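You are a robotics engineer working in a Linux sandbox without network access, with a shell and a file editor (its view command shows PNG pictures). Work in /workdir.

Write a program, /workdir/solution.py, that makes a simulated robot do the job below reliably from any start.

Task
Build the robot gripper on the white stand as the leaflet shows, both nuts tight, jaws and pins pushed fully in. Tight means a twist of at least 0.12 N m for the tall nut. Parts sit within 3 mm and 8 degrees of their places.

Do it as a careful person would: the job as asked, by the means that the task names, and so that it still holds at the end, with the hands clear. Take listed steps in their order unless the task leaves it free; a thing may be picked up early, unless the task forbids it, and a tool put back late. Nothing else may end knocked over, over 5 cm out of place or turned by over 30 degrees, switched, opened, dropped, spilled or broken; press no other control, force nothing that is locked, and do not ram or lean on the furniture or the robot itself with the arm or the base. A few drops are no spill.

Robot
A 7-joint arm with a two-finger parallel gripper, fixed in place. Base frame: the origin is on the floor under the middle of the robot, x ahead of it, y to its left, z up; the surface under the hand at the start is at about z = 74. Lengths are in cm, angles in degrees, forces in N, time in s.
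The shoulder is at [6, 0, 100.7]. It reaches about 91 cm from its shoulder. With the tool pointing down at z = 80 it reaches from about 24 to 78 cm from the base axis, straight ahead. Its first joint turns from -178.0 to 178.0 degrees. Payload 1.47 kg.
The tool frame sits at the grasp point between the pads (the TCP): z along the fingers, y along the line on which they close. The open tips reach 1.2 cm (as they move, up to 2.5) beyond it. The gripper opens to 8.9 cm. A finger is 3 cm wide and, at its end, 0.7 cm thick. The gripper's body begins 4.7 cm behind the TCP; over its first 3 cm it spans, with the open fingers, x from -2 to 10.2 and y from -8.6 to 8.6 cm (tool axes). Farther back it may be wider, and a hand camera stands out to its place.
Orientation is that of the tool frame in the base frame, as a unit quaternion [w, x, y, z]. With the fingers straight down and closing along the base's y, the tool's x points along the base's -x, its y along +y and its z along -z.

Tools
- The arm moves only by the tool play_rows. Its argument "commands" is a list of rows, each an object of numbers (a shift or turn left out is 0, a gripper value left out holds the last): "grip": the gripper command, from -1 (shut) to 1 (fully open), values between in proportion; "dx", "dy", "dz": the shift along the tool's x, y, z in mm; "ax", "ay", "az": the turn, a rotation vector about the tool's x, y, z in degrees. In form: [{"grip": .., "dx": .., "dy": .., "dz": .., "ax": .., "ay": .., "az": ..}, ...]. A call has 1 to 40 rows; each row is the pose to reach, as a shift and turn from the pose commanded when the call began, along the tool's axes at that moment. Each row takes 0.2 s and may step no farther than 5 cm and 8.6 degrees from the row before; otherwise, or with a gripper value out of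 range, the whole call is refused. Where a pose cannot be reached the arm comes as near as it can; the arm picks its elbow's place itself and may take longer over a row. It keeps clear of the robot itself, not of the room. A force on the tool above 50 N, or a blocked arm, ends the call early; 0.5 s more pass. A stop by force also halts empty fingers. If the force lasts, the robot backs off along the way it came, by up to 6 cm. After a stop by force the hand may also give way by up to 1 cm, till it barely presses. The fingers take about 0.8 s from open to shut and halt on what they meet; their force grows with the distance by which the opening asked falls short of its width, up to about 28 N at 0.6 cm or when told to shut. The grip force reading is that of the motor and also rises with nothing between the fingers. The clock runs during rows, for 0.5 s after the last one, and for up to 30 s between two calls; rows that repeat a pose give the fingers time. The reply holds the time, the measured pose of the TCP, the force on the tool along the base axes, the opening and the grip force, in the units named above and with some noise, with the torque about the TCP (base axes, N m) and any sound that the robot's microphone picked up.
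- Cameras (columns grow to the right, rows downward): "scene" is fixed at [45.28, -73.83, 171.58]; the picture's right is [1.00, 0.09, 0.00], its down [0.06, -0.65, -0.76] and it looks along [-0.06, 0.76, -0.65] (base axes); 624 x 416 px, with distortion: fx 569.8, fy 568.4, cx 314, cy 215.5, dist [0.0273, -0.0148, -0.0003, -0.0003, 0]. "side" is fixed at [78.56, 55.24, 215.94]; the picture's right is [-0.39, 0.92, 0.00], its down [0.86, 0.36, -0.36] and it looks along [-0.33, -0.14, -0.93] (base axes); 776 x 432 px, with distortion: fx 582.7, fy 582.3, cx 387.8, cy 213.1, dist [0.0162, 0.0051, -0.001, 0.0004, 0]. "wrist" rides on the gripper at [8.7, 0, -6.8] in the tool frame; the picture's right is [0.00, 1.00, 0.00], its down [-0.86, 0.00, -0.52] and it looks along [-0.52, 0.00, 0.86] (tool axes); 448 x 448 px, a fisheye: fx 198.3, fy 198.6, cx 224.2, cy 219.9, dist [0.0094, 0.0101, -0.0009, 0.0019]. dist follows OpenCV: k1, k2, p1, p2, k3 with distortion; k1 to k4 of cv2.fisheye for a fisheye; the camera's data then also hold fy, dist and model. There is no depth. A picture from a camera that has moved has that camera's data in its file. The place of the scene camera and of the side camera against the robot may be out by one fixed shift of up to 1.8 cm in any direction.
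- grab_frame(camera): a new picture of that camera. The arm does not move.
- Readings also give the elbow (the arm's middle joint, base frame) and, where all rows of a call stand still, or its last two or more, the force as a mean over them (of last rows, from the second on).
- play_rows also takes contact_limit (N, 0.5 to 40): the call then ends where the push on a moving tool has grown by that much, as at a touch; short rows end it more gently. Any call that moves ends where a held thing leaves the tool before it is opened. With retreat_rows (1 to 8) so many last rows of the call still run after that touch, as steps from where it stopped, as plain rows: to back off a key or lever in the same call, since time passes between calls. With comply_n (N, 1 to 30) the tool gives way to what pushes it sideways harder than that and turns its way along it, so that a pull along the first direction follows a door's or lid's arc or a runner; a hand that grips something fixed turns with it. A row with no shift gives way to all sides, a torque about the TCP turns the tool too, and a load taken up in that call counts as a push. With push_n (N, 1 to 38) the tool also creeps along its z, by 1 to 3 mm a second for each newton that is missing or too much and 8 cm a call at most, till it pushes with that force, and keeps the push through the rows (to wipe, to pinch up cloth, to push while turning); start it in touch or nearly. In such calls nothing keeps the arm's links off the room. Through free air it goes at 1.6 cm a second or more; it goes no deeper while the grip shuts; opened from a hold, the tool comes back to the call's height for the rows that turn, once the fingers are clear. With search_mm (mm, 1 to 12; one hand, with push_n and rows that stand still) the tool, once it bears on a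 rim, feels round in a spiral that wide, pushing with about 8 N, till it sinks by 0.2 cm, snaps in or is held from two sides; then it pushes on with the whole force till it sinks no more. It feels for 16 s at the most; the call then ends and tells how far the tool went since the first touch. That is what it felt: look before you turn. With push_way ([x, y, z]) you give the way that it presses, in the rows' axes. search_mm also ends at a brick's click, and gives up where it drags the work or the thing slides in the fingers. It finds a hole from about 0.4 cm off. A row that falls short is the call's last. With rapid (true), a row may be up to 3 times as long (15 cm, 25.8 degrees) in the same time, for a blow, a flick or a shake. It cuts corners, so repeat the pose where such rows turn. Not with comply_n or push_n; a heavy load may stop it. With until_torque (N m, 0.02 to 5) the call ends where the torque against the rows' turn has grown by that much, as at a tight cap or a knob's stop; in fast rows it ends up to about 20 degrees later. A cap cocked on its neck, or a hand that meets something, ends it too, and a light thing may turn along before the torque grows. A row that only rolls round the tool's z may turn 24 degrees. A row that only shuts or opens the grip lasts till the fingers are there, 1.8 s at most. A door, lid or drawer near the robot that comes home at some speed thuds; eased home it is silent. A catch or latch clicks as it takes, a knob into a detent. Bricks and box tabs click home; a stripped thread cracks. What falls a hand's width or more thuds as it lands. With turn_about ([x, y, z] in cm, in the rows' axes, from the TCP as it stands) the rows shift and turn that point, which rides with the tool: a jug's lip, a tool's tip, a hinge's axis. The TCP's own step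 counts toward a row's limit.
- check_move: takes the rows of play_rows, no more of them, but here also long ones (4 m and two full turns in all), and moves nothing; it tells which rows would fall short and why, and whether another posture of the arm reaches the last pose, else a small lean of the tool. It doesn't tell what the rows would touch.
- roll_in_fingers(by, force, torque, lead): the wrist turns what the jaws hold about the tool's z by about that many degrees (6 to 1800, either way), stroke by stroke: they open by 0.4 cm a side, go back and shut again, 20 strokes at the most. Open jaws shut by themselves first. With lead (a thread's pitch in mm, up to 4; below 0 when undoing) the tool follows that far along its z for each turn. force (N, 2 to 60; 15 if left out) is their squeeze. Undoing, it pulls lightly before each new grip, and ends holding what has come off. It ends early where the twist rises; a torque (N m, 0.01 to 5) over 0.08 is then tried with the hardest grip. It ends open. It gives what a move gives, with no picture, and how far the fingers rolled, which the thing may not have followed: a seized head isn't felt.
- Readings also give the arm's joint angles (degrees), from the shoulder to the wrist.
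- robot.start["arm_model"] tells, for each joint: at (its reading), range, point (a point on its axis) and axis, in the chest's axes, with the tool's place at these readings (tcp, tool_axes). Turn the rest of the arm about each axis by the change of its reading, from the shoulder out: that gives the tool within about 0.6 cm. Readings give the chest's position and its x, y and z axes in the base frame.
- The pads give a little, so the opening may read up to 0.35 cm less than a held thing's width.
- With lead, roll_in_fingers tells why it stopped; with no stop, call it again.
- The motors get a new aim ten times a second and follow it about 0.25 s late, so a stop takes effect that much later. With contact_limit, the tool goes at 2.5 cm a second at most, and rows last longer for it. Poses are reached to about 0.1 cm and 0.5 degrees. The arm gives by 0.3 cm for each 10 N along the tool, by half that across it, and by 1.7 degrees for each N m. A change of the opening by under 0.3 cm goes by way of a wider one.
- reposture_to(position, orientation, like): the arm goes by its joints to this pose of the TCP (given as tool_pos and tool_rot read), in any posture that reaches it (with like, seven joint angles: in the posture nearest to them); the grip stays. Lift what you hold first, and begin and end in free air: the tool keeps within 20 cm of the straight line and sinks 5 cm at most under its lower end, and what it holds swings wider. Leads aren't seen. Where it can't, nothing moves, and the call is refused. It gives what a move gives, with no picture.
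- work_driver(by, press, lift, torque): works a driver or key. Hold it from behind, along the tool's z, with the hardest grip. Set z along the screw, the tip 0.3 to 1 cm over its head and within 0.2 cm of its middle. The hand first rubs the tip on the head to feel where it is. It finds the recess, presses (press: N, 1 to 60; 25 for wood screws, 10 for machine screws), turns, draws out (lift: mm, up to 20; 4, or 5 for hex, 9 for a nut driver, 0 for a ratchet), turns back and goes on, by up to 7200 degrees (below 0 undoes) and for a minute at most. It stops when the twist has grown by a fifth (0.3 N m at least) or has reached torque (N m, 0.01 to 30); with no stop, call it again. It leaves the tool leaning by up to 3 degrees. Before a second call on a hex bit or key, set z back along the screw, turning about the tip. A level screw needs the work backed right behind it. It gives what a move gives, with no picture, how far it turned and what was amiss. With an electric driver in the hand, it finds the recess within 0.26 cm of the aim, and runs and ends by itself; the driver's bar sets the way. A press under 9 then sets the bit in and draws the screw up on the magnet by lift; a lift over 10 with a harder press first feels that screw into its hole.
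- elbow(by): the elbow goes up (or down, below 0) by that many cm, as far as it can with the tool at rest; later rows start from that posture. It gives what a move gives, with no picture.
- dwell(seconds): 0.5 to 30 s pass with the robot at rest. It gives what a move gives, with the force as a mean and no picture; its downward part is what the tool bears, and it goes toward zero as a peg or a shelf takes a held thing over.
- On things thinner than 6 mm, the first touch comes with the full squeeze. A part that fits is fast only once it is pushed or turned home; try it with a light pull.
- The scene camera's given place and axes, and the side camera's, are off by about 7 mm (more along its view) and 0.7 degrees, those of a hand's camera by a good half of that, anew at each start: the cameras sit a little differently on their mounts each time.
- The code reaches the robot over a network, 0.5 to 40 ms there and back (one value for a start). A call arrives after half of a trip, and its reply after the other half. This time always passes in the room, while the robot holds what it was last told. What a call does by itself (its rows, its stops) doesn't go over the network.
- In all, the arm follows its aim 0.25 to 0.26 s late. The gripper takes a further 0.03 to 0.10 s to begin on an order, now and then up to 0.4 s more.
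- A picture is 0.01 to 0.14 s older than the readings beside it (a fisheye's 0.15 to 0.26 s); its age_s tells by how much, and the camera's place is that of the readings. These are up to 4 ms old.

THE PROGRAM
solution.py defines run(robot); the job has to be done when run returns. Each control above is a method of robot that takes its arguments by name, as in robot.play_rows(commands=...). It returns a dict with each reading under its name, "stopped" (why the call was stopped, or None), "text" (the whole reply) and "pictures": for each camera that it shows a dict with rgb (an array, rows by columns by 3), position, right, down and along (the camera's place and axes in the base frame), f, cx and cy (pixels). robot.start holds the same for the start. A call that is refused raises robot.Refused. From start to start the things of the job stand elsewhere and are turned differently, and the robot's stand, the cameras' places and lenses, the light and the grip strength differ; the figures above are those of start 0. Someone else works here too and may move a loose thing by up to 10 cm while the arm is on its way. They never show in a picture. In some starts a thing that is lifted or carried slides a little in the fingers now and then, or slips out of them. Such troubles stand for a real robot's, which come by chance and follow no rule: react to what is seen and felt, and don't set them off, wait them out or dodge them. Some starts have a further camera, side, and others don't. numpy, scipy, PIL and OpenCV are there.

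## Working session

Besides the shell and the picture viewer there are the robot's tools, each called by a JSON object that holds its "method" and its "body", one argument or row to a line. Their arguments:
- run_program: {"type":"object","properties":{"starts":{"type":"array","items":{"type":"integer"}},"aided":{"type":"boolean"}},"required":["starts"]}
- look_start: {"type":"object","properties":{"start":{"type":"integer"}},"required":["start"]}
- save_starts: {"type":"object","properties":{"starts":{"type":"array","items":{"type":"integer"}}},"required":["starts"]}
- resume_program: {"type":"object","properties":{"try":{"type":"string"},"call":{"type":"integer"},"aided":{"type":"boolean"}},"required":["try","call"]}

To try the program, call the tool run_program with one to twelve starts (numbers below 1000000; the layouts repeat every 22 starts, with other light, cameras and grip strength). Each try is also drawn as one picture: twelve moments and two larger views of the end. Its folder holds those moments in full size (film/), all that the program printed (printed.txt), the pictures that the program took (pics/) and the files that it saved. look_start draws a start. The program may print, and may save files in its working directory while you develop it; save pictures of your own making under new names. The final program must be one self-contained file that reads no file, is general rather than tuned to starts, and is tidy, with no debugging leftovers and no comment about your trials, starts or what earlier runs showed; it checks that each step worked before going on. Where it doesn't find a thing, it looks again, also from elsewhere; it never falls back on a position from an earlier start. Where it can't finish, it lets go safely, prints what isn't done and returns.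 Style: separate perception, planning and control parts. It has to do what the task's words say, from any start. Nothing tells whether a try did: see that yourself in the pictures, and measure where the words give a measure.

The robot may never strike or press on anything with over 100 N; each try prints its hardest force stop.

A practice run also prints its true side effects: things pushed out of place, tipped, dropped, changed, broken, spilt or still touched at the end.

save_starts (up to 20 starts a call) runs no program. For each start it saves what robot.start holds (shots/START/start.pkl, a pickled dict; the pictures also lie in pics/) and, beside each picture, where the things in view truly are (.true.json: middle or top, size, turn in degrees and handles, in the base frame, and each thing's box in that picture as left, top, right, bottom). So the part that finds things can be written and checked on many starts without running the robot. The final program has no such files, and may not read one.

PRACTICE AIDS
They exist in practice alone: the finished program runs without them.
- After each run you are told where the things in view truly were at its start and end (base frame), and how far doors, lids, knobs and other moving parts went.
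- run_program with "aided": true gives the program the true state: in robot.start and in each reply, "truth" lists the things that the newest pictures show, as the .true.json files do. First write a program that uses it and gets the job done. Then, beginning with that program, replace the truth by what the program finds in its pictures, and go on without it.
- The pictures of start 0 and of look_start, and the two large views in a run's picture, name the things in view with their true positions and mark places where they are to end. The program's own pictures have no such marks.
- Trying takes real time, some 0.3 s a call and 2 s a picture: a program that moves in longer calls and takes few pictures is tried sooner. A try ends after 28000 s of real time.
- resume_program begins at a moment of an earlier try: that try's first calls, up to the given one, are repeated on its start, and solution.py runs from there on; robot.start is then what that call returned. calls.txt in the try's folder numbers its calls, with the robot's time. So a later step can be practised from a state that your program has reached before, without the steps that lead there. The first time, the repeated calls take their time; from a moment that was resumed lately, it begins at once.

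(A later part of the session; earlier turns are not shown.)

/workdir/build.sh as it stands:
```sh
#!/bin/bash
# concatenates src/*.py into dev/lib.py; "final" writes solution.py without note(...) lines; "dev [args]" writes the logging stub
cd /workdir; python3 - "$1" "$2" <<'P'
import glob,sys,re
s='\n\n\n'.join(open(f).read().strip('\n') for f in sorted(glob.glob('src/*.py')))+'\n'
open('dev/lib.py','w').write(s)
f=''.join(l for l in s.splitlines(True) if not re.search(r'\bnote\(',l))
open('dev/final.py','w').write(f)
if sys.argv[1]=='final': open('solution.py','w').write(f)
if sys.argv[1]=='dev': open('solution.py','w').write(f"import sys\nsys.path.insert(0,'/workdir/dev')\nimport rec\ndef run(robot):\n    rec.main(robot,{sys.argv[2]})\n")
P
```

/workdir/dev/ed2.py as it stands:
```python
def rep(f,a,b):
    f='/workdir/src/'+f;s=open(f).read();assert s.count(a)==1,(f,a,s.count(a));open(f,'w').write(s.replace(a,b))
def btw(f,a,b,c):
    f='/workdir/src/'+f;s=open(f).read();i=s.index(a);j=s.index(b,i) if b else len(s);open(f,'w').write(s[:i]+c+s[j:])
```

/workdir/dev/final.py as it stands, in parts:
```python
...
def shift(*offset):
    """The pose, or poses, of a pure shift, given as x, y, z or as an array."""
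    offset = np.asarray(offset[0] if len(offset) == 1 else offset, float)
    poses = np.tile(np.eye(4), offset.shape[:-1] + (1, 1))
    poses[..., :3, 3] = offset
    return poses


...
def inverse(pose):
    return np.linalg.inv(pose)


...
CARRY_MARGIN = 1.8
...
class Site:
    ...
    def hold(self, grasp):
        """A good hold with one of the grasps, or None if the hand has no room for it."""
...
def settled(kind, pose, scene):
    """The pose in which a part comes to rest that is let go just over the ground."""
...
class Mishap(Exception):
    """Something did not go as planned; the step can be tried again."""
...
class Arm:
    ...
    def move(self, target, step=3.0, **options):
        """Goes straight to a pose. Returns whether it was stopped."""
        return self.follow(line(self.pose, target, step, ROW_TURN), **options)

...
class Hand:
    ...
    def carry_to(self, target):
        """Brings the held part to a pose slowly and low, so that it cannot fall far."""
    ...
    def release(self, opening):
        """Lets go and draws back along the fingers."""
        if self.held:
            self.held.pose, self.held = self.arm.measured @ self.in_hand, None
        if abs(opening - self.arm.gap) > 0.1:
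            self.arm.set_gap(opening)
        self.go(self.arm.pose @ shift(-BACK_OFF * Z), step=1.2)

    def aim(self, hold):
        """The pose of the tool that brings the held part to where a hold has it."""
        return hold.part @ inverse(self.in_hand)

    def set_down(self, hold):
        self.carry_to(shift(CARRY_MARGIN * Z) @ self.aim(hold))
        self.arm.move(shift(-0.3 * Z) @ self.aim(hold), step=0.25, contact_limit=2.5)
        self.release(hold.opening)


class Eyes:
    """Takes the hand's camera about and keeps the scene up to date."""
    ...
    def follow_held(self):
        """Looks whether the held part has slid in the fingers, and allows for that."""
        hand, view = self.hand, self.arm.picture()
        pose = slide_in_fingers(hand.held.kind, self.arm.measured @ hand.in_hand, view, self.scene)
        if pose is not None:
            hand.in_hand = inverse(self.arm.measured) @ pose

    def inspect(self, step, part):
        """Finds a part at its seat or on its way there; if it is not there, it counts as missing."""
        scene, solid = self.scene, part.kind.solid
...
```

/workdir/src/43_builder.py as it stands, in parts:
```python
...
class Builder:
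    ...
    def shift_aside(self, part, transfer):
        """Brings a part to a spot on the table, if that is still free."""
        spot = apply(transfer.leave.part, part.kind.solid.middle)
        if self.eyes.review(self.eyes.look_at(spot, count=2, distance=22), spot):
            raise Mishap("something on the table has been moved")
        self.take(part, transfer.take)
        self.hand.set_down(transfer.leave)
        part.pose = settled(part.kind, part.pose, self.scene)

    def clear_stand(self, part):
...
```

```bash
cd /workdir; cat src/30_kinematics.py; grep -n "def slide_in_fingers" -A45 src/21_locate.py
```

```text
# ======================================================================================
# Planning
# ======================================================================================

class Kinematics:
    """The arm's geometry, and its posture with the elbow on top for any pose of the tool."""

    def __init__(self, start):
        model, chest = start["arm_model"], np.array(start["chest position"])
        self.first_joints, self.limits = np.array(model["at"]), np.array(model["range"])
        self.points, self.axes = model["point"] + chest, unit(model["axis"])
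        self.first_tool = frame(*unit(model["tool_axes"])[1:], model["tcp"] + chest)
        self.shoulder = self.points[1]
        upright = [link[0] for link in self._links(np.zeros((1, 7)))]
        elbow, wrist = (apply(upright[i], self.points[i]) for i in (3, 5))
        tool = upright[-1] @ self.first_tool
        self.upper_arm, self.forearm = (complex(z, x) for x, _, z in (elbow - self.shoulder,
                                                                      wrist - elbow))
        self.hand, self.hinge_in_tool = tool[:3, 3] - wrist, tool[1, :3]

    def _links(self, joints):
        link = np.eye(4)
        for point, axis, angles in zip(self.points, self.axes, (joints - self.first_joints).T):
            link = link @ turn_about(point, angles[:, None] * axis)
            yield link

    def tool_poses(self, joints):
        return list(self._links(joints))[-1] @ self.first_tool

    def bearing(self, points):
        """The angle about the vertical at which points lie from the shoulder."""
        x, y, _ = (points - self.shoulder).T
        return np.degrees(np.arctan2(y, x))

    def postures(self, poses):
        """The joint angles for each pose, and how awkward they are (infinite if out of reach)."""
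        def angle_about(axis, a, b):
            return np.arctan2(dot(np.cross(a, b), axis), dot(a, b))

        z = poses[..., :3, 2]
        flange = poses[..., :3, 3] - self.hand[2] * z - self.shoulder
        hinge = unit(np.cross(Z, flange))
        upper, lower = self.upper_arm, self.forearm
        for _ in range(6):
            wrist = flange - self.hand[0] * unit(np.cross(hinge, z))
            out = unit(wrist * (1, 1, 0))
            side = np.cross(Z, out)
            target = wrist[..., 2] + 1j * dot(wrist, out)
            stretch = (abs(target) ** 2 - abs(upper) ** 2 - abs(lower) ** 2) / abs(2 * upper * lower)
            bend = np.arccos(np.clip(stretch, -1, 1)) + np.angle(upper / lower)
            lean = np.angle(target / (upper + lower * np.exp(1j * bend)))
            along = np.cos(lean + bend)[..., None] * Z + np.sin(lean + bend)[..., None] * out
            wanted = unit(np.cross(along, z))
            miss = wanted * np.sign(dot(wanted, side))[..., None] - hinge
            hinge = unit(hinge + 0.8 * miss)
        joints = np.degrees([np.arctan2(out[..., 1], out[..., 0]), lean, 0 * lean, bend,
                             angle_about(along, side, hinge), angle_about(hinge, along, z),
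                             angle_about(z, hinge, poses[..., :3, :3] @ self.hinge_in_tool)])
        strain = (3 * np.maximum(stretch, 0) ** 10 + 0.5 * (joints[6] / 170) ** 4
                  + (joints[4] / 80) ** 4 + (np.maximum(25 - abs(joints[5]), 0) / 15) ** 2
                  + 1.5 * (joints[5] < 0))
        joints = np.moveaxis(joints, 0, -1)
        reached = (np.all((joints > self.limits[:, 0] + 4) & (joints < self.limits[:, 1] - 4), -1)
                   & (stretch < 0.98) & (dot(miss, miss) < 0.002))
        return joints, np.where(reached, strain, np.inf)


def box_distance(points, low, high):
    """The signed distance of points from a box."""
    outside = np.maximum(low - points, points - high)
    return np.linalg.norm(np.maximum(outside, 0), axis=-1) + np.minimum(outside.max(-1), 0)


@cache
def hand_points(gap, spacing):
    """Points all through the hand."""
    half = np.vstack([box_points(box, spacing) for box in hand_boxes(gap)])
    return np.unique(np.vstack([half, half * (1, -1, 1)]), axis=0)


FLIGHT_HEIGHT = TABLE_Z + 7.5
FLIGHT_MARGIN = 1.6
CARRY_MARGIN = 1.8
AMPLE_ROOM = 0.4
BODY_MARGINS = np.float32([0, 0, 0, 0.15, 0.2, 0.3, 0.3, 0.6, 0.6, 0.6, 1.0])[:, None]


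class Obstacles:
    """How far the hand keeps from the known things, leaving some parts out of account."""

    def __init__(self, scene, *without):
        self.scene, self.without = scene, without
        self.things = [thing for thing in scene.things(*without) if thing[0] not in MATS]
        self.things += scene.reserved.values()

    @cached_property
    def skyline(self):
        return self.scene.skyline(*self.without)

    @cached_property
    def _cubes(self):
        """Points on the things, the middles of the 1 cm cubes that hold them, and each point's cube."""
        cloud = self.scene.cloud(*self.without)
        cells = np.round(cloud)
        _, first, cubes = np.unique(cells @ (1e6, 1e3, 1), return_index=True, return_inverse=True)
        return cloud, cells[first], cubes

    def in_free_air(self, tools, points):
        """For each pose of the tool, whether these points of its frame are well clear of all."""
        points = apply(tools, points)
        free = points[..., 2].min(-1) > FLIGHT_HEIGHT
        for solid, pose in self.things:
            if apply(pose, solid.middle)[2] + solid.reach + FLIGHT_MARGIN > FLIGHT_HEIGHT:
                local = apply(inverse(pose), points[free])
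                distances = (solid.distance(local) - 1.5 if solid is LEAFLET
                             else box_distance(local, solid.low, solid.high))
                free[free] = distances.min(-1) > FLIGHT_MARGIN
        return free

    def clearance(self, tool, gap, sweep=0.0):
        """The hand's distance from the nearest thing, up to AMPLE_ROOM, as it moves back along
        its fingers by a sweep. The table counts for the hand's body only."""
        low, high = np.moveaxis(hand_boxes(gap)[:, :, None], 1, 0)
        low[..., 2] -= sweep
        to_tool = inverse(tool).astype(np.float32)

        def distances(points):
            local = apply(to_tool, points)
            local[:, 1] = np.abs(local[:, 1])
            return (box_distance(local, low, high) - BODY_MARGINS).min(0)

        cloud, middles, cubes = self._cubes
        near = np.linalg.norm(middles - apply(tool, -6 * Z), axis=1) < 14
        near[near] = distances(middles[near]) < AMPLE_ROOM + 0.87
        body = hand_points(OPEN_GAP, 3.0)
        body = apply(tool, body[body[:, 2] < -4.6])
        return min(distances(cloud[near[cubes]]).min(initial=AMPLE_ROOM),
                   body[:, 2].min() - TABLE_Z - 1.3,
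                   LEAFLET.blocks[0].distance(apply(inverse(self.scene.leaflet), body)).min() - 1.8)


def raised(pose, height):
    """The pose, lifted to a height if it lies below that."""
    return shift(0, 0, max(0, height - pose[2, 3])) @ pose


def joint_path_is_free(kinematics, obstacles, begin, end, points):
    count = 2 + int(np.abs((end - begin) * (1, 1, 1, 1, 0.5, 0.5, 0.2)).max() / 2)
    return obstacles.in_free_air(kinematics.tool_poses(np.linspace(begin, end, count)), points).all()


def joint_stops(kinematics, begin, end):
    """Postures that split a swing of the joints into pieces in which the tool strays little."""
    places = kinematics.tool_poses(np.linspace(begin, end, 15))[:, :3, 3]
    strays = np.linalg.norm(places - np.linspace(places[0], places[-1], 15), axis=1)
    if strays.max() < 15 and places[:, 2].min() > places[[0, -1], 2].min() - 3:
        return [end]
    middle = (begin + end) / 2
    return joint_stops(kinematics, begin, middle) + joint_stops(kinematics, middle, end)


def flight_height(kinematics, obstacles, begin, end, points):
    """The least height at which the joints can swing the tool from over one pose to over
    another, or None."""
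    for height in min(begin[2, 3], end[2, 3]) + np.arange(0, 30, 1.5):
        joints, strain = kinematics.postures(np.array([raised(begin, height), raised(end, height)]))
        if np.isfinite(strain[1]) and joint_path_is_free(kinematics, obstacles, *joints, points):
            return height
    return None


def carrying_path(kinematics, scene, begin, end, points):
    """Poses from over one pose to over another that keep these points of the tool's frame just
    above the things, and rather go round tall ones and off the table's edge; or None."""
    joints = kinematics.postures(np.array([begin, end]))[0]
    way = (end - begin)[:3, 3]
    count = 3 + int(max(np.linalg.norm(way) / 1.7, np.linalg.norm(np.diff(joints, axis=0)) / 6))
    shares = np.linspace(0, 1, count)
    swung = kinematics.tool_poses(np.linspace(*joints, count))
    swung[[0, -1]] = begin, end
    canopy = scene.canopy(CARRY_MARGIN - 0.3)
    floor = FLIGHT_HEIGHT if sum(part.pose is None for part in scene.parts) > 1 else TABLE_Z
    slope = 1.7 * np.maximum(np.abs(np.arange(count) - np.arange(count)[:, None]) - 1, 0)
    best, least = None, np.inf
    for bow in (0, 0.12, -0.12, 0.25, -0.25, 0.4, -0.4):
        places = begin[:3, 3] + np.outer(shares, way) + np.outer(bow * np.sin(np.pi * shares), np.cross(Z, way))
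        yaws = kinematics.bearing(places) - kinematics.bearing(swung[:, :3, 3])
        poses = shift(places) @ turn(np.outer(yaws, Z)) @ shift(-swung[:, :3, 3]) @ swung
        swept = apply(poses, points)
        lacking = (np.maximum(canopy(swept) + CARRY_MARGIN, floor) - swept[..., 2]).max(1)
        lacking[[0, -1]] = np.maximum(lacking[[0, -1]], 0)
        poses[:, 2, 3] = (places[:, 2] + lacking - slope).max(1)
        postures, strain = kinematics.postures(poses)
        nearness = np.maximum(10 + TABLE_RIM[:, 1].min() - apply(inverse(scene.stand), places)[:, 1], 0)
        cost = np.mean(poses[:, 2, 3] + 2 * strain + nearness) + 3 * abs(bow)
        if cost < least and np.abs(np.diff(postures, axis=0)).max() < 25:
            best, least = poses, cost
    return best


DOWN = turn(180 * Y)


def waiting_pose(stand):
    """A pose high over the stand, clear of everything."""
    return stand @ shift(0, -4, 25) @ turn(-90 * Z) @ DOWN


def survey_poses(kinematics, stand):
    """Poses in two rows high over the table, from which the hand's camera sees all of it."""
    columns = np.linspace(-38, 38, 5)
    poses = [stand @ shift(x, y, 20) @ turn(yaw * Z) @ DOWN
             for xs, y, yaw in ((columns, -5, 90), (columns[::-1], 6, -90)) for x in xs]
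    for pose in poses:
        out = (pose[:3, 3] - kinematics.shoulder) * (1, 1, 0)
        pose = shift(unit(out) * np.clip(np.linalg.norm(out), 30, 66) - out) @ pose
        choices = pose @ turn(np.array([0, 25, -25])[:, None] * Z)
        yield choices[(kinematics.postures(choices)[1] + (0, 0.2, 0.2)).argmin()]


def viewpoints(kinematics, obstacles, target, slant=30, count=3, distance=16.5):
    """Poses of the tool from which its camera looks at a point from several sides, as nearly
    as may be at this distance and at this angle from the vertical. The sides differ each time."""
    outward = unit(np.cross(target - kinematics.shoulder, Z))
    yaw, lean, farther = lattice(np.arange(0, 360, 15), (0, 12, 24, 34), (0, 1.5, 3, 6, 10, 14)
                                 ).reshape(-1, 3, 1).transpose(1, 0, 2)
    sight = apply(CAMERA_IN_TOOL, (distance + farther) * Z)
    poses = (shift(target) @ turn(lean * outward) @ turn(yaw * Z) @ DOWN @ turn((30 - slant) * Y)
             @ shift(-sight))
    joints, strain = kinematics.postures(poses)
    costs = strain + 0.02 * lean[:, 0] + 0.12 * farther[:, 0] + CHANCE.uniform(0, 0.05, len(poses))
    within = np.isfinite(costs)
    costs[within] += np.where(obstacles.in_free_air(shift(0, 0, -0.4) @ poses[within],
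                                                    hand_points(OPEN_GAP, 4.0)), 0, np.inf)
    eyes = apply(poses, CAMERA_IN_TOOL[None, :3, 3])[:, 0] - target
    wanted = 1.7 * max(slant, 15) * np.sin(np.pi / max(count, 2))
    chosen = []
    while len(chosen) < count and np.isfinite(costs.min()):
        chosen.append(costs.argmin())
        costs += 6 * np.maximum(1 - angle_between(eyes, eyes[chosen[-1]]) / wanted, 0)
    return poses[sorted(chosen, key=lambda index: joints[index, 6])]
302:def slide_in_fingers(kind, pose, view, scene):
303-    """The pose of a held part, if the hand's camera shows that it has slid down or along between
304-    the pads, or tipped there; otherwise None."""
305-    closing = view.tool[:3, 1]
306-    down = unit(closing * closing[2] - Z)
307-    ways, slides, tips = lattice((0, 90, -90), np.arange(-0.12, 1.8, 0.06), (-15, -8, 0, 8, 15)
308-                                 ).reshape(-1, 3, 1).transpose(1, 0, 2)
309-    moves = slides * rotate(turn(ways * closing), down[None])[:, 0]
310-    poses = shift(moves) @ turn_about(apply(pose, kind.solid.middle), tips * closing) @ pose
311-    finder = Finder(kind, [view], scene)
312-    merits = np.array([[fit.quality] for batch in np.split(poses, 3)
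313-                       for fit in finder.fits(shift(-NEAR_SIGHT_BIAS * down) @ batch)])
314-    merits -= 0.007 * np.abs(tips) + 0.04 * slides + 0.03 * (ways != 0)
315-    best = merits.argmax()
316-    if merits[best] < merits[(slides < 0.15) & (tips == 0)].max() + 0.02 or slides[best] < 0.15:
317-        return None
318-    return poses[best]
```

```bash
cd /workdir/dev; cat t6.py; cat rec.py
```

```text
from rec import *
import glob,sys
t0=time.time();cnt=0
for d in sorted(glob.glob(f'/workdir/runs/{sys.argv[1]}_start*')):
    run=d.split('/')[-1]
    for i,n in enumerate(inotes(run)):
        if n['tag']!='ready' or not n['views']:continue
        k,T=n['things'][0];kind=KINDS[k];m=apply(T,kind.solid.middle)
        c=[np.array(x['centre']) for x in n['truth'] or () if NAME.get(x['name'])==k and np.linalg.norm(x['centre']-m)<3]
        tr=c[0]-m if c else None
        P=slide_in_fingers(kind,T,fat(n['views'][0]),scene_of(n['state']));cnt+=1
        if P is not None or (tr is not None and np.linalg.norm(tr)>.2):
            print(run,i,k,'true',tr,'found',None if P is None else (apply(P,kind.solid.middle)-m,round(separation(P,T)[1])),flush=True)
print(cnt,(time.time()-t0)/cnt)
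"""development harness: logs notes/calls, saves builder state before each step"""
import os;os.environ['OPENBLAS_NUM_THREADS']='1'
import lib,pickle,time,resource,numpy as np,cv2,copy
np.set_printoptions(precision=2,suppress=True,linewidth=200)
from lib import *
NAME={'adapter plate':'adapter','flat gasket':'gasket','gripper housing':'housing','return spring':'spring','gripper piston':'piston','piston sensor':'sensor','jaw guide':'guide','base jaw':'jaw','gripper finger':'finger','locking pin':'pin','finger pad':'pad','tall nut':'nut'}
def slim(v):
    d={k:x for k,x in v.__dict__.items() if k not in('tones','colour_bins','edge_distances')}
    for k in('rgb','usable'):d[k]=cv2.imencode('.png',d[k])[1]
    return d
def fat(d):
    v=View.__new__(View);v.__dict__.update(d)
    for k in('rgb','usable'):setattr(v,k,cv2.imdecode(d[k],-1))
    return v
def state(b):
    s=b.scene;return dict(stand=s.stand,leaflet=s.leaflet,poses=[p.pose for p in s.parts],fitted={k:s.parts.index(p) for k,p in s.fitted.items()},E=b.arm.camera_error,grey=b.arm.grey,pose=b.arm.pose)
def scene_of(d):
    s=Scene(d['stand'],d['leaflet'])
    for p,T in zip(s.parts,d['poses']):p.pose=T
    s.fitted={k:s.parts[i] for k,i in d['fitted'].items()};return s
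def notes(run):
    import glob
    f=open(glob.glob(f'/workdir/runs/{run}')[0]+'/notes.pkl','rb');out=[]
    while True:
        try:out.append(pickle.load(f))
        except Exception:return out
def inotes(run):
    import glob
    f=open(glob.glob(f'/workdir/runs/{run}')[0]+'/notes.pkl','rb')
    while True:
        try:yield pickle.load(f)
        except EOFError:return
class Done(BaseException):pass
CAP=[3000]
class Rec:
    def __init__(s,r):s.r=r;s.start=r.start;s.Refused=r.Refused;s.n=0;s.clock=0;s.truth=r.start.get('truth');s.f=open('rec.txt','w')
    def __getattr__(s,k):
        def call(**kw):
            if s.clock>CAP[0] or os.path.exists('/workdir/STOP'):raise Done
            a={x:(len(y) if x=='commands' else np.round(y,2).tolist() if isinstance(y,list) else y) for x,y in kw.items()}
            try:r=getattr(s.r,k)(**kw)
            except s.Refused as e:print('REFUSED',k,a,e,file=s.f,flush=True);raise
            s.n+=1;s.clock=r.get('clock',s.clock)
            if k=='grab_frame':s.truth=r.get('truth')
            print(s.n,k,a,'=>',r.get('stopped') or '',' | '.join(l for l in r['text'].split('\n') if not l.startswith(('chest','elbow','joints allow','truth')))[:900] if k!='grab_frame' else '',file=s.f,flush=True)
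            return r
        return call
def main(robot,resume=None,first=0,last=99,cap=2800,hook=None):
    CAP[0]=cap
    R=Rec(robot);log=open('log.txt','w');nf=open('notes.pkl','wb');st=int(os.getcwd().split('start')[-1].split('_')[0]);B=[];cnt=[0]
    def note(tag,*a,views=None,things=(),builder=None,**kw):
        if builder:B.append(builder);return
        if tag=='STEP':kw['kin']=B[0].kinematics;a+=(resource.getrusage(0).ru_maxrss//1000,)
        t=' '.join(f'{x:.2f}' if isinstance(x,(float,np.floating)) else str(x).strip() for x in a)
        for k,T in things:
            c=[x for x in R.truth or () if NAME.get(x['name'])==k];m=apply(T,KINDS[k].solid.middle)
            if c:
                x=min(c,key=lambda x:np.linalg.norm(x['centre']-m));t+=f" TRUE{x['centre']-m} tilt {x['tilt']}/{angle_between(T[:3,2],Z):.0f}"
        print(f'#{cnt[0]} c{R.n} t{R.clock:.0f} cpu{time.process_time():.0f}',tag,t,file=log,flush=True);cnt[0]+=1
        pickle.dump(dict(tag=tag,a=a,n=R.n,views=[slim(v) for v in views or ()],things=things,truth=R.truth,state=state(B[0]) if B else None,**kw),nf);nf.flush()
        if tag=='STEP' and a[0]>=last:raise Done
    lib.note=note;lib.print=lambda *a:None
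    try:
        if resume:
            d=next(n for n in inotes(f'{resume}_start{st}') if n['tag']=='STEP' and n['a'][0]==first);R.n=d['n'];K=d['kin'];d=d['state']
            b=Builder(Arm(R),K,scene_of(d));b.arm.camera_error,b.arm.grey,b.arm.pose=d['E'],d['grey'],d['pose'];B.append(b);hook and hook(b);b.build();b.stand_clear()
        else:lib.run(R)
        B[0].arm.picture()
    except Done:pass
    except Exception:
        import traceback;print('CRASH',traceback.format_exc(),file=log,flush=True)
    note('END',[s.title for s in B[0].undone()][:2])
```

```bash
cd /workdir/dev; python3 - <<'P'
from ed2 import *
rep('21_locate.py','np.arange(-0.12, 1.8, 0.06)','np.arange(-0.12, 2.5, 0.06)')
P
cd ..; ./build.sh; cd dev; timeout 570 python3 t6.py 017 2>&1 | cut -c1-150 | head -50
```

```text
017_start22 60 spring true [-0.11 -0.15 -0.27] found None
017_start24 158 jaw true [ 0.05  0.02 -0.3 ] found (array([ 0.  ,  0.  , -0.36]), 8)
017_start24 224 pad true [ 0.01  0.01 -0.26] found (array([ 0. ,  0. , -0.3]), 0)
017_start24 238 pad true [ 0.01  0.04 -0.81] found (array([-0.  , -0.  , -0.78]), 0)
017_start29 45 housing true [ 0.03  0.08 -0.51] found (array([ 0.  , -0.  , -0.54]), 0)
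017_start29 142 jaw true [-0.11  0.13 -1.91] found (array([ 0.01,  0.01, -2.1 ]), 0)
017_start29 161 jaw true [-0.01 -0.02 -0.31] found (array([ 0.  ,  0.  , -0.36]), 0)
017_start29 172 jaw true [-0.02  0.04 -0.33] found (array([ 0. ,  0. , -0.3]), 0)
017_start37 228 pad true [ 0.    0.02 -0.2 ] found None
189 1.2819586821964808
```

```bash
cd /workdir/dev; python3 - <<'P'
from ed2 import *
rep('43_builder.py','''        part.pose = settled(part.kind, part.pose, self.scene)
''','')
rep('41_hand.py','''    def set_down(self, hold):
        self.carry_to(shift(CARRY_MARGIN * Z) @ self.aim(hold))
        self.arm.move(shift(-0.3 * Z) @ self.aim(hold), step=0.25, contact_limit=2.5)
        self.release(hold.opening)''','''    def set_down(self, hold):
        """Carries the held part to a place on the table and leaves it there at the first touch."""
        part = self.held
        self.carry_to(shift(CARRY_MARGIN * Z) @ self.aim(hold))
        self.arm.move(shift(-0.3 * Z) @ self.aim(hold), step=0.25, contact_limit=2.5)
        self.release(hold.opening)
        part.pose = settled(part.kind, part.pose, self.scene)''')
rep('42_eyes.py','''            hand.in_hand = inverse(self.arm.measured) @ pose
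''','''            hand.in_hand = inverse(self.arm.measured) @ pose
        if hand.width - self.arm.gap > 0.4:
            raise Mishap("the part has slid too far in the fingers")
''')
P
cd ..; grep -h " ready " runs/01[457]_start*/log.txt | wc -l; for f in runs/01[457]_start*/log.txt; do awk -v f=$f '/ shut /{g=$6} / ready /{d=g-$6; if(d>0.08||d<-0.08) print f,$1,g,$6}' $f; done; ./build.sh; sed -n 1,420p dev/final.py
```

```text
378
runs/015_start41/log.txt #197 1.42 1.33
runs/015_start41/log.txt #202 1.42 1.33
runs/015_start41/log.txt #206 1.42 1.33
runs/017_start29/log.txt #142 2.19 1.20
"""Builds the robot gripper on the white stand, in the order that the leaflet shows.

The file has five sections: geometry, solid models, perception, planning and control.
Lengths are in cm, angles in degrees and forces in N. A pose is a 4 x 4 matrix.
"""
from dataclasses import dataclass, field, replace
from functools import cache, cached_property, lru_cache, partial
from itertools import islice, product

import cv2
import numpy as np
from scipy.spatial.transform import Rotation

cv2.setNumThreads(1)


# ======================================================================================
# Geometry
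# ======================================================================================

X, Y, Z = np.eye(3)
CHANCE = np.random.default_rng(0)


def unit(v):
    v = np.asarray(v)
    return v / (np.linalg.norm(v, axis=-1, keepdims=True) + 1e-9)


def dot(a, b):
    return np.einsum("...i,...i->...", a, b)


def shift(*offset):
    """The pose, or poses, of a pure shift, given as x, y, z or as an array."""
    offset = np.asarray(offset[0] if len(offset) == 1 else offset, float)
    poses = np.tile(np.eye(4), offset.shape[:-1] + (1, 1))
    poses[..., :3, 3] = offset
    return poses


def turn(vector):
    """The pose, or poses, of a pure turn by a rotation vector."""
    vector = np.asarray(vector, float)
    poses = shift(0 * vector)
    poses[..., :3, :3] = Rotation.from_rotvec(vector, degrees=True).as_matrix()
    return poses


def frame(y, z, origin):
    """The pose with these y and z axes."""
    pose = shift(origin)
    pose[:3, :3] = np.column_stack([np.cross(y, z), y, z])
    return pose


def inverse(pose):
    return np.linalg.inv(pose)


def rotate(pose, vectors):
    return vectors @ np.swapaxes(pose[..., :3, :3], -1, -2)


def apply(pose, points):
    origin = pose[..., :3, 3]
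    return rotate(pose, np.asarray(points)) + (origin if pose.ndim == 2 else origin[:, None])


def turn_about(point, vector):
    return shift(point) @ turn(vector) @ shift(-np.asarray(point))


def rotation_vector(pose):
    return Rotation.from_matrix(pose[..., :3, :3]).as_rotvec(degrees=True)


def angle_between(a, b):
    return np.degrees(np.arccos(np.clip(dot(unit(a), unit(b)), -1, 1)))


def swing(a, b):
    """The rotation vector of the shortest turn from direction a to direction b."""
    axis = np.cross(a, b)
    if np.linalg.norm(axis) < 1e-6:
        axis = np.cross(a, X if abs(a[0]) < 0.9 else Y)
    return unit(axis) * angle_between(a, b)


def separation(a, b):
    """The distance and the angle between two poses."""
    return (np.linalg.norm(a[..., :3, 3] - b[..., :3, 3], axis=-1),
            np.linalg.norm(rotation_vector(inverse(a) @ b), axis=-1))


def line(a, b, step, angle):
    """Poses on the straight way from a (left out) to b, at most a step and an angle apart."""
    distance, turned = separation(a, b)
    count = max(1, int(np.ceil(max(distance / step, turned / angle))))
    share = np.arange(1, count + 1)[:, None] / count
    return (shift(share * (b[:3, 3] - a[:3, 3])) @ a
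            @ turn(share * rotation_vector(inverse(a) @ b)))


def lattice(*axes):
    return np.stack(np.meshgrid(*axes, indexing="ij"), -1)


def sphere_points(count):
    z = 1 - (2 * np.arange(count) + 1) / count
    around = np.arange(count) * np.pi * (3 - np.sqrt(5))
    radius = np.sqrt(1 - z * z)
    return np.column_stack([radius * np.cos(around), radius * np.sin(around), z])


# ======================================================================================
# Solid models
# ======================================================================================

TABLE, MAT, METAL, BLACK, SLATE, BLUE, ORANGE, YELLOW, BRASS, RED, PAPER, ROOM = range(12)
HOLE = None
ALONG_X = frame(Z, X, (0, 0, 0))
ALONG_Y = frame(X, Y, (0, 0, 0))
VIEW_DIRECTIONS = sphere_points(400)


class Block:
    """A prism of some material, or a hole, whose section is a rounded rectangle.

    Its profile lists heights, or pairs of a height and how much the section has grown there.
    """

    def __init__(self, material, size, profile, radius=0.0, at=(0, 0, 0), axes=np.eye(4)):
        self.material, self.radius = material, radius
        self.core = np.array(size) / 2 - radius
        self.heights, self.growth = np.array(
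            [level if isinstance(level, tuple) else (level, 0) for level in profile], float).T
        self.pose = shift(at) @ axes
        self.to_local = inverse(self.pose).astype(np.float32)

    def distance(self, points):
        x, y, z = np.moveaxis(apply(self.to_local, points), -1, 0)
        x, y = np.abs(x) - self.core[0], np.abs(y) - self.core[1]
        side = self._corner(x, y) - self.radius - np.interp(z, self.heights, self.growth)
        ends = np.maximum(self.heights[0] - z, z - self.heights[-1])
        return self._corner(side, ends - (0.004 if self.material is HOLE else 0))

    @staticmethod
    def _corner(a, b):
        return np.hypot(np.maximum(a, 0), np.maximum(b, 0)) + np.minimum(np.maximum(a, b), 0)

    def ring(self, height, spacing):
        """Points and tangents round the section at a height, in the block's own axes."""
        radius = self.radius + np.interp(height, self.heights, self.growth)
        core = self.core + (radius if self.radius == 0 else min(radius, 0))
        radius = max(radius, 0) if self.radius else 0
        angles = np.radians(90 * np.arange(4)[:, None] + np.linspace(0, 90, 25))
        corners = np.array([[1, 1], [-1, 1], [-1, -1], [1, -1]]) * core
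        loop = corners[:, None] + radius * np.stack([np.cos(angles), np.sin(angles)], -1)
        loop = np.vstack([loop.reshape(-1, 2), loop[0, 0]])
        run = np.r_[0, np.cumsum(np.linalg.norm(np.diff(loop, axis=0), axis=1))]
        count = max(4, 2 * round(run[-1] / spacing / 2))
        stops = (np.arange(count) + 0.5) * run[-1] / count
        here, ahead = (np.column_stack([np.interp(s, run, loop[:, 0]),
                                        np.interp(s, run, loop[:, 1]), np.full(count, height)])
                       for s in (stops, stops + 1e-3))
        return here, unit(ahead - here)

    def levels(self, spacing):
        count = max(1, round(np.ptp(self.heights) / spacing))
        return self.heights[0] + (np.arange(count) + 0.5) * np.ptp(self.heights) / count

    def edges(self, spacing):
        """Rows of point, tangent and radius. With a radius, the row is the axis of a round
        side, whose outline depends on where it is seen from."""
        rows = [[*point, *tangent, 0] for height in self.heights
                for point, tangent in zip(*self.ring(height, spacing))]
        corners = np.unique(np.array(list(product((-1, 1), repeat=2))) * self.core + 0.0, axis=0)
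        for height, corner in product(self.levels(spacing), corners):
            grown = np.interp(height, self.heights, self.growth)
            if self.radius:
                rows += [[*corner, height, *Z, side * (self.radius + grown)] for side in (-1, 1)]
            else:
                rows.append([*(corner + np.sign(corner) * grown), height, *Z, 0])
        rows = np.array(rows)
        return np.column_stack([apply(self.pose, rows[:, :3]), rotate(self.pose, rows[:, 3:6]),
                                rows[:, 6]])

    def skin(self, spacing):
        """Points spread evenly over the surface."""
        sides = [self.ring(height, spacing)[0] for height in self.levels(spacing)]
        counts = np.maximum(1, np.round(2 * (self.core + self.radius) / spacing))
        across = [(np.arange(count) - (count - 1) / 2) * spacing for count in counts]
        ends = lattice(*across, self.heights[[0, -1]]).reshape(-1, 3)
        points = apply(self.pose, np.vstack(sides + [ends]))
        return points[self.distance(points) < 0.01]


def rod(material, diameter, profile, **placement):
    return Block(material, (diameter, diameter), profile, diameter / 2, **placement)


class Solid:
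    """Blocks joined together, less the holes among them."""

    def __init__(self, *blocks):
        self.blocks = blocks
        self.filled = [block for block in blocks if block.material is not HOLE]
        self.rings = [(block.material, [apply(block.pose, block.ring(height, 0.1)[0])
                                        for height in block.heights]) for block in self.filled]
        rims = np.vstack([ring for _, rings in self.rings for ring in rings])
        self.low, self.high = rims.min(0), rims.max(0)
        self.middle = (self.low + self.high) / 2
        self.reach = np.linalg.norm(rims - self.middle, axis=1).max()
        self.spacing = 0.08 + 0.025 * self.reach
        self.voxel = 0.025 + 0.009 * self.reach

    def distance(self, points):
        """The signed distance from the surface; it is negative inside."""
        result = np.inf
        for block in self.filled:
            result = np.minimum(result, block.distance(points))
        for block in self.blocks:
            if block.material is HOLE:
                result = np.maximum(result, -block.distance(points))
        return result

    @cached_property
    def _interior(self):
        axes = [np.arange(low - self.voxel, high + 2 * self.voxel, self.voxel, dtype=np.float32)
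                for low, high in zip(self.low, self.high)]
        return np.concatenate([self.distance(lattice(xs, *axes[1:])) < -0.6 * self.voxel
                               for xs in np.array_split(axes[0], 16)])

    def hides(self, points, directions):
        """Whether the solid lies in the way of rays that leave these points."""
        steps = 1.5 * self.voxel + 2 * self.reach * np.linspace(0, 1, 36) ** 1.7
        hidden = np.zeros(points.shape[:-1], bool)
        start = (points - self.low) / self.voxel + 1.5
        for step in steps / self.voxel:
            cells = np.moveaxis((start + step * directions).astype(np.int32), -1, 0)
            hidden |= self._interior.take(np.ravel_multi_index(cells, self._interior.shape, "clip"))
        return hidden

    @cached_property
    def edges(self):
        """Rows of point, tangent, radius and how plainly the edge shows, in shuffled order."""
        rows = np.vstack([block.edges(self.spacing) for block in self.blocks])
        points, tangents = rows[:, :3], rows[:, 3:6]
        u = unit(np.cross(tangents, (0.31, 0.53, 0.79)))
        v = np.cross(tangents, u)
        filled = np.mean([self.distance(points + 0.03 * (np.cos(a) * u + np.sin(a) * v)) < 0
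                          for a in np.radians(np.arange(0, 360, 10))], axis=0)
        plain = np.select([rows[:, 6] != 0, filled < 0.08, filled < 0.33, filled < 0.44,
                           filled < 0.58, filled < 0.9], [1, 0, 1, 0.6, 0, 0.4], 0)
        return np.random.default_rng(0).permutation(np.column_stack([rows, plain])[plain > 0])

    @cached_property
    def skin(self):
        """Rows of surface point, outward normal and material, in shuffled order."""
        points = np.vstack([block.skin(1.5 * self.spacing) for block in self.blocks])
        normals = unit(np.column_stack([self.distance(points + 0.02 * axis)
                                        - self.distance(points - 0.02 * axis) for axis in (X, Y, Z)]))
        outer = ((self.distance(points + 0.04 * normals) > 0.015)
                 & (self.distance(points - 0.04 * normals) < -0.015))
        nearest = np.argmin([block.distance(points) for block in self.filled], axis=0)
        materials = np.array([block.material for block in self.filled])[nearest]
        return np.random.default_rng(0).permutation(
            np.column_stack([points, normals, materials])[outer])

    @cached_property
    def points(self):
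        """Points on the faces and on the sharp edges, in shuffled order."""
        points = np.vstack([self.skin[:, :3], self.edges[self.edges[:, 6] == 0, :3]])
        return np.random.default_rng(0).permutation(points)

    def outline(self, eyes, count=None):
        """Edge points as each eye sees them: points, tangents and the length each stands for."""
        rows = self.edges[:count]
        centres, tangents, radii = rows[:, :3], rows[:, 3:6], rows[:, 6:7]
        sight = eyes[:, None] - centres
        across = np.cross(tangents, unit(sight))
        points = centres + radii * unit(across)
        seen = ~self.hides(points, unit(sight)) & (np.abs(self.distance(points)) < 0.02)
        length = rows[:, 7] * self.spacing * len(self.edges) / len(rows)
        return (points, np.broadcast_to(tangents, points.shape),
                seen * length * np.linalg.norm(across, axis=-1))

    def faces(self, eyes, count=None):
        """Surface points as each eye sees them: points, materials and the area each stands for."""
        rows = self.skin[:count]
        sight = unit(eyes[:, None] - rows[:, :3])
        points = np.broadcast_to(rows[:, :3], sight.shape)
        area = (1.5 * self.spacing) ** 2 * len(self.skin) / len(rows)
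        areas = area * np.maximum(dot(sight, rows[:, 3:6]), 0) * ~self.hides(points, sight)
        return points, np.broadcast_to(rows[:, 6:7].astype(int), areas.shape + (1,)), areas

    @cached_property
    def sketches(self):
        """A short outline and a few surface points for each of the VIEW_DIRECTIONS."""
        def thinned(points, values, weights, count):
            kept = np.argsort(weights <= 0.25 * weights.max(1, keepdims=True), axis=1,
                              kind="stable")[:, :count]
            index = np.arange(len(kept))[:, None], kept
            scale = weights.sum(1, keepdims=True) / (weights[index].sum(1, keepdims=True) + 1e-9)
            return points[index], values[index], weights[index] * scale

        eyes = self.middle + VIEW_DIRECTIONS * (16 + self.reach)
        return thinned(*self.outline(eyes, 300), 72), thinned(*self.faces(eyes, 220), 48)


# The stand's frame has its origin on top of the round platform, x to the right and y to the back
# (the yellow mark is in front). A part's frame is that of its place there, at its foot.
TABLE_Z = 74.0
TABLE_IN_STAND = -3.0
STUDS = ((0, -3.0, 0), (0, 3.0, 0))
BOSS = (3.6, -2.73, 0)

TABLE_TOP = Block(TABLE, (120, 70), [-4, -3], at=(0, 14.5, 0))
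TABLE_RIM = apply(TABLE_TOP.pose, TABLE_TOP.ring(TABLE_IN_STAND, 1.0)[0])
STAND = Solid(
    Block(METAL, (12.4, 11.2), [-3.0, -2.0]),
    rod(METAL, 9.3, [-2.2, -0.75, (-0.6, -0.15)]),
    rod(METAL, 8.9, [-1.0, 0]),
    *(rod(METAL, 0.57, [-0.2, 6.8, (6.95, -0.12)], at=at) for at in STUDS))
MATS = (Solid(Block(MAT, (28.9, 20.6), [-3.0, -2.2], at=(-25.05, 0.2, 0))),
        Solid(Block(MAT, (29.2, 25.1), [-3.0, -2.2], at=(25.17, -2.08, 0))))
MAT_RIMS = np.vstack([mat.rings[0][1][-1] for mat in MATS]) - 0.15 * Z
BENCH = Solid(*MATS[0].blocks, *MATS[1].blocks, STAND.blocks[0])
FIXTURES = (
    Solid(*(Block(MAT, (0.6, 6.6), [-2.2, -1.3], at=(x, 4.0, 0)) for x in (-25.7, -23.3))),
    Solid(Block(MAT, (2.0, 2.0), [-2.2, -0.9], at=(-28.0, -5.5, 0))),
    Solid(*(Block(MAT, (2.0, 0.6), [-2.2, -1.1], at=(x, -11.3, 0)) for x in (15.0, 21.0)),
          *(Block(MAT, (1.1, 0.6), [-2.2, -0.7], at=(x, -8.7, 0)) for x in (15.0, 21.0))),
    Solid(*(rod(MAT, 0.45, [-2.2, -1.4], at=(x, 5.5, 0)) for x in (29.0, 35.0))))
LEAFLET_LEAN = turn(-28.3 * X)
LEAFLET = Solid(
    Block(PAPER, (42.9, 0.4), [0, 31.4], axes=LEAFLET_LEAN),
    Block(PAPER, (42.9, 16.5), [0, 0.4], at=(0, 8.4, 0)))
ADAPTER = Solid(
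    Block(BLACK, (5.6, 8.4), [0, 1.05], 1.3),
    rod(HOLE, 1.68, [0, 1.05]),
    *(rod(HOLE, 0.78, [0, 1.05], at=at) for at in STUDS))
GASKET = Solid(
    Block(BLUE, (4.8, 7.8), [0, 0.2], 0.6),
    rod(HOLE, 1.6, [0, 0.2]),
    *(rod(HOLE, 0.72, [0, 0.2], at=at) for at in STUDS))
HOUSING = Solid(
    Block(METAL, (4.8, 7.8), [0, 3.6], 0.6),
    rod(METAL, 1.85, [0.2, 2.15], at=BOSS),
    rod(HOLE, 1.12, [0.45, 2.15], at=BOSS),
    rod(HOLE, 3.42, [0.6, 3.6]),
    *(rod(HOLE, 0.82, [0, 3.6], at=at) for at in STUDS))
SENSOR = Solid(
    rod(METAL, 1.0, [(0, -0.12), 0.12, 2.1]),
    rod(YELLOW, 1.48, [1.95, 4.23, (4.38, -0.12)]))
SPRING = Solid(
    rod(BLACK, 3.0, [0, 1.55]),
    rod(HOLE, 2.56, [0, 1.55]))
PISTON = Solid(
    rod(BRASS, 3.18, [(0, -0.15), 0.15, 0.9, (1.0, -0.07)]),
    rod(METAL, 1.18, [0.8, 3.25, (3.4, -0.15)]))
GUIDE = Solid(
    Block(SLATE, (11.2, 3.16), [0, 0.6]),
    Block(SLATE, (4.8, 7.8), [0, 0.6], 0.6),
    Block(SLATE, (8.6, 3.16), [0.2, 1.9]),
    Block(HOLE, (9.0, 1.56), [0.6, 1.9]),
    Block(HOLE, (9.0, 2.3), [0.6, 1.5]),
    rod(HOLE, 1.3, [0, 0.6]),
    *(rod(HOLE, 0.68, [0, 0.6], at=at) for at in STUDS))
NUT = Solid(
    rod(BRASS, 1.15, [0, 1.4]),
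    rod(BRASS, 1.6, [1.2, 2.52, (2.6, -0.05)]),
    rod(HOLE, 0.62, [0, 2.6]))
JAW = Solid(
    Block(METAL, (3.4, 2.2), [0, 0.75]),
    Block(METAL, (3.4, 1.4), [0.5, 1.7]),
    Block(METAL, (3.4, 2.2), [1.35, 2.25]),
    Block(METAL, (1.2, 1.2), [2.1, 3.8, (4.0, -0.16)]),
    rod(HOLE, 0.6, [-0.6, 0.6], at=(0, 0, 3.1), axes=ALONG_Y))
FINGER = Solid(
    Block(BLACK, (2.2, 2.1), [0, 2.6]),
    Block(BLACK, (1.3, 2.1), [2.3, 4.6], at=(-0.45, 0, 0)),
    Block(BLACK, (0.7, 1.3), [4.4, 6.15, (6.3, -0.12)], at=(-0.45, 0, 0)),
    Block(HOLE, (1.3, 1.3), [(0, 0.15), 0.15, 1.85]),
    rod(HOLE, 0.7, [-1.05, 1.05], at=(0, 0, 0.85), axes=ALONG_Y))
PIN = Solid(
    rod(METAL, 0.45, [(0, -0.12), 0.15, 2.7]),
    rod(RED, 1.38, [2.5, 3.95, (4.1, -0.15)]))
PAD = Solid(
    Block(ORANGE, (2.0, 2.2), [0, 2.0], at=(-0.2, 0, 0)),
    Block(HOLE, (0.76, 1.36), [(0, 0.15), 0.15, 2.0]),
    Block(HOLE, (0.5, 2.0), [(-1.2, 0.7), -0.78], at=(0, 0, 1.0), axes=ALONG_X))


OPEN_GAP = 8.9
CAMERA_IN_TOOL = shift(8.65, 0, -6.82) @ turn(-31.15 * Y) @ turn(90 * Z)


def tip_reach(gap):
    """How far the fingertips lie beyond the TCP; the fingers swing on links 5.5 cm long."""
    return np.sqrt(5.5 ** 2 - (gap / 2 - 0.9) ** 2) - 2.97


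def hand_boxes(gap):
    """The robot's hand as boxes in the tool frame, each a low and a high corner. Only the half
    at positive y is given, and the first box is the finger's plate."""
    finger = [(1.6, 0.7, 0.0, 4.3), (1.3, 1.05, 0.5, 4.3), (1.1, 1.5, 1.0, 5.0),
              (1.0, 2.4, 3.8, 6.0), (1.0, 3.4, 5.2, 7.5), (0.7, 4.2, 7.0, 10.5)]
    tip = tip_reach(gap)
    boxes = [((-half, gap / 2, tip - end), (half, gap / 2 + thickness, tip - begin))
             for half, thickness, begin, end in finger]
    palm, body = ((-2.1, 0, -8), (2.1, 5.4, -4.7)), ((-5.9, 0, -15), (3.8, 5.4, -7.7))
    camera, stalk = ((7.3, 0, -10.4), (11.2, 1.7, -6)), ((3.8, 0, -13.5), (8, 0.7, -9))
    wrist = ((-4.5, 0, -30), (4.5, 4.5, -15))
    return np.array(boxes + [palm, body, camera, stalk, wrist], np.float32)


def box_points(box, spacing):
    """Points all through a box, its corners among them."""
```

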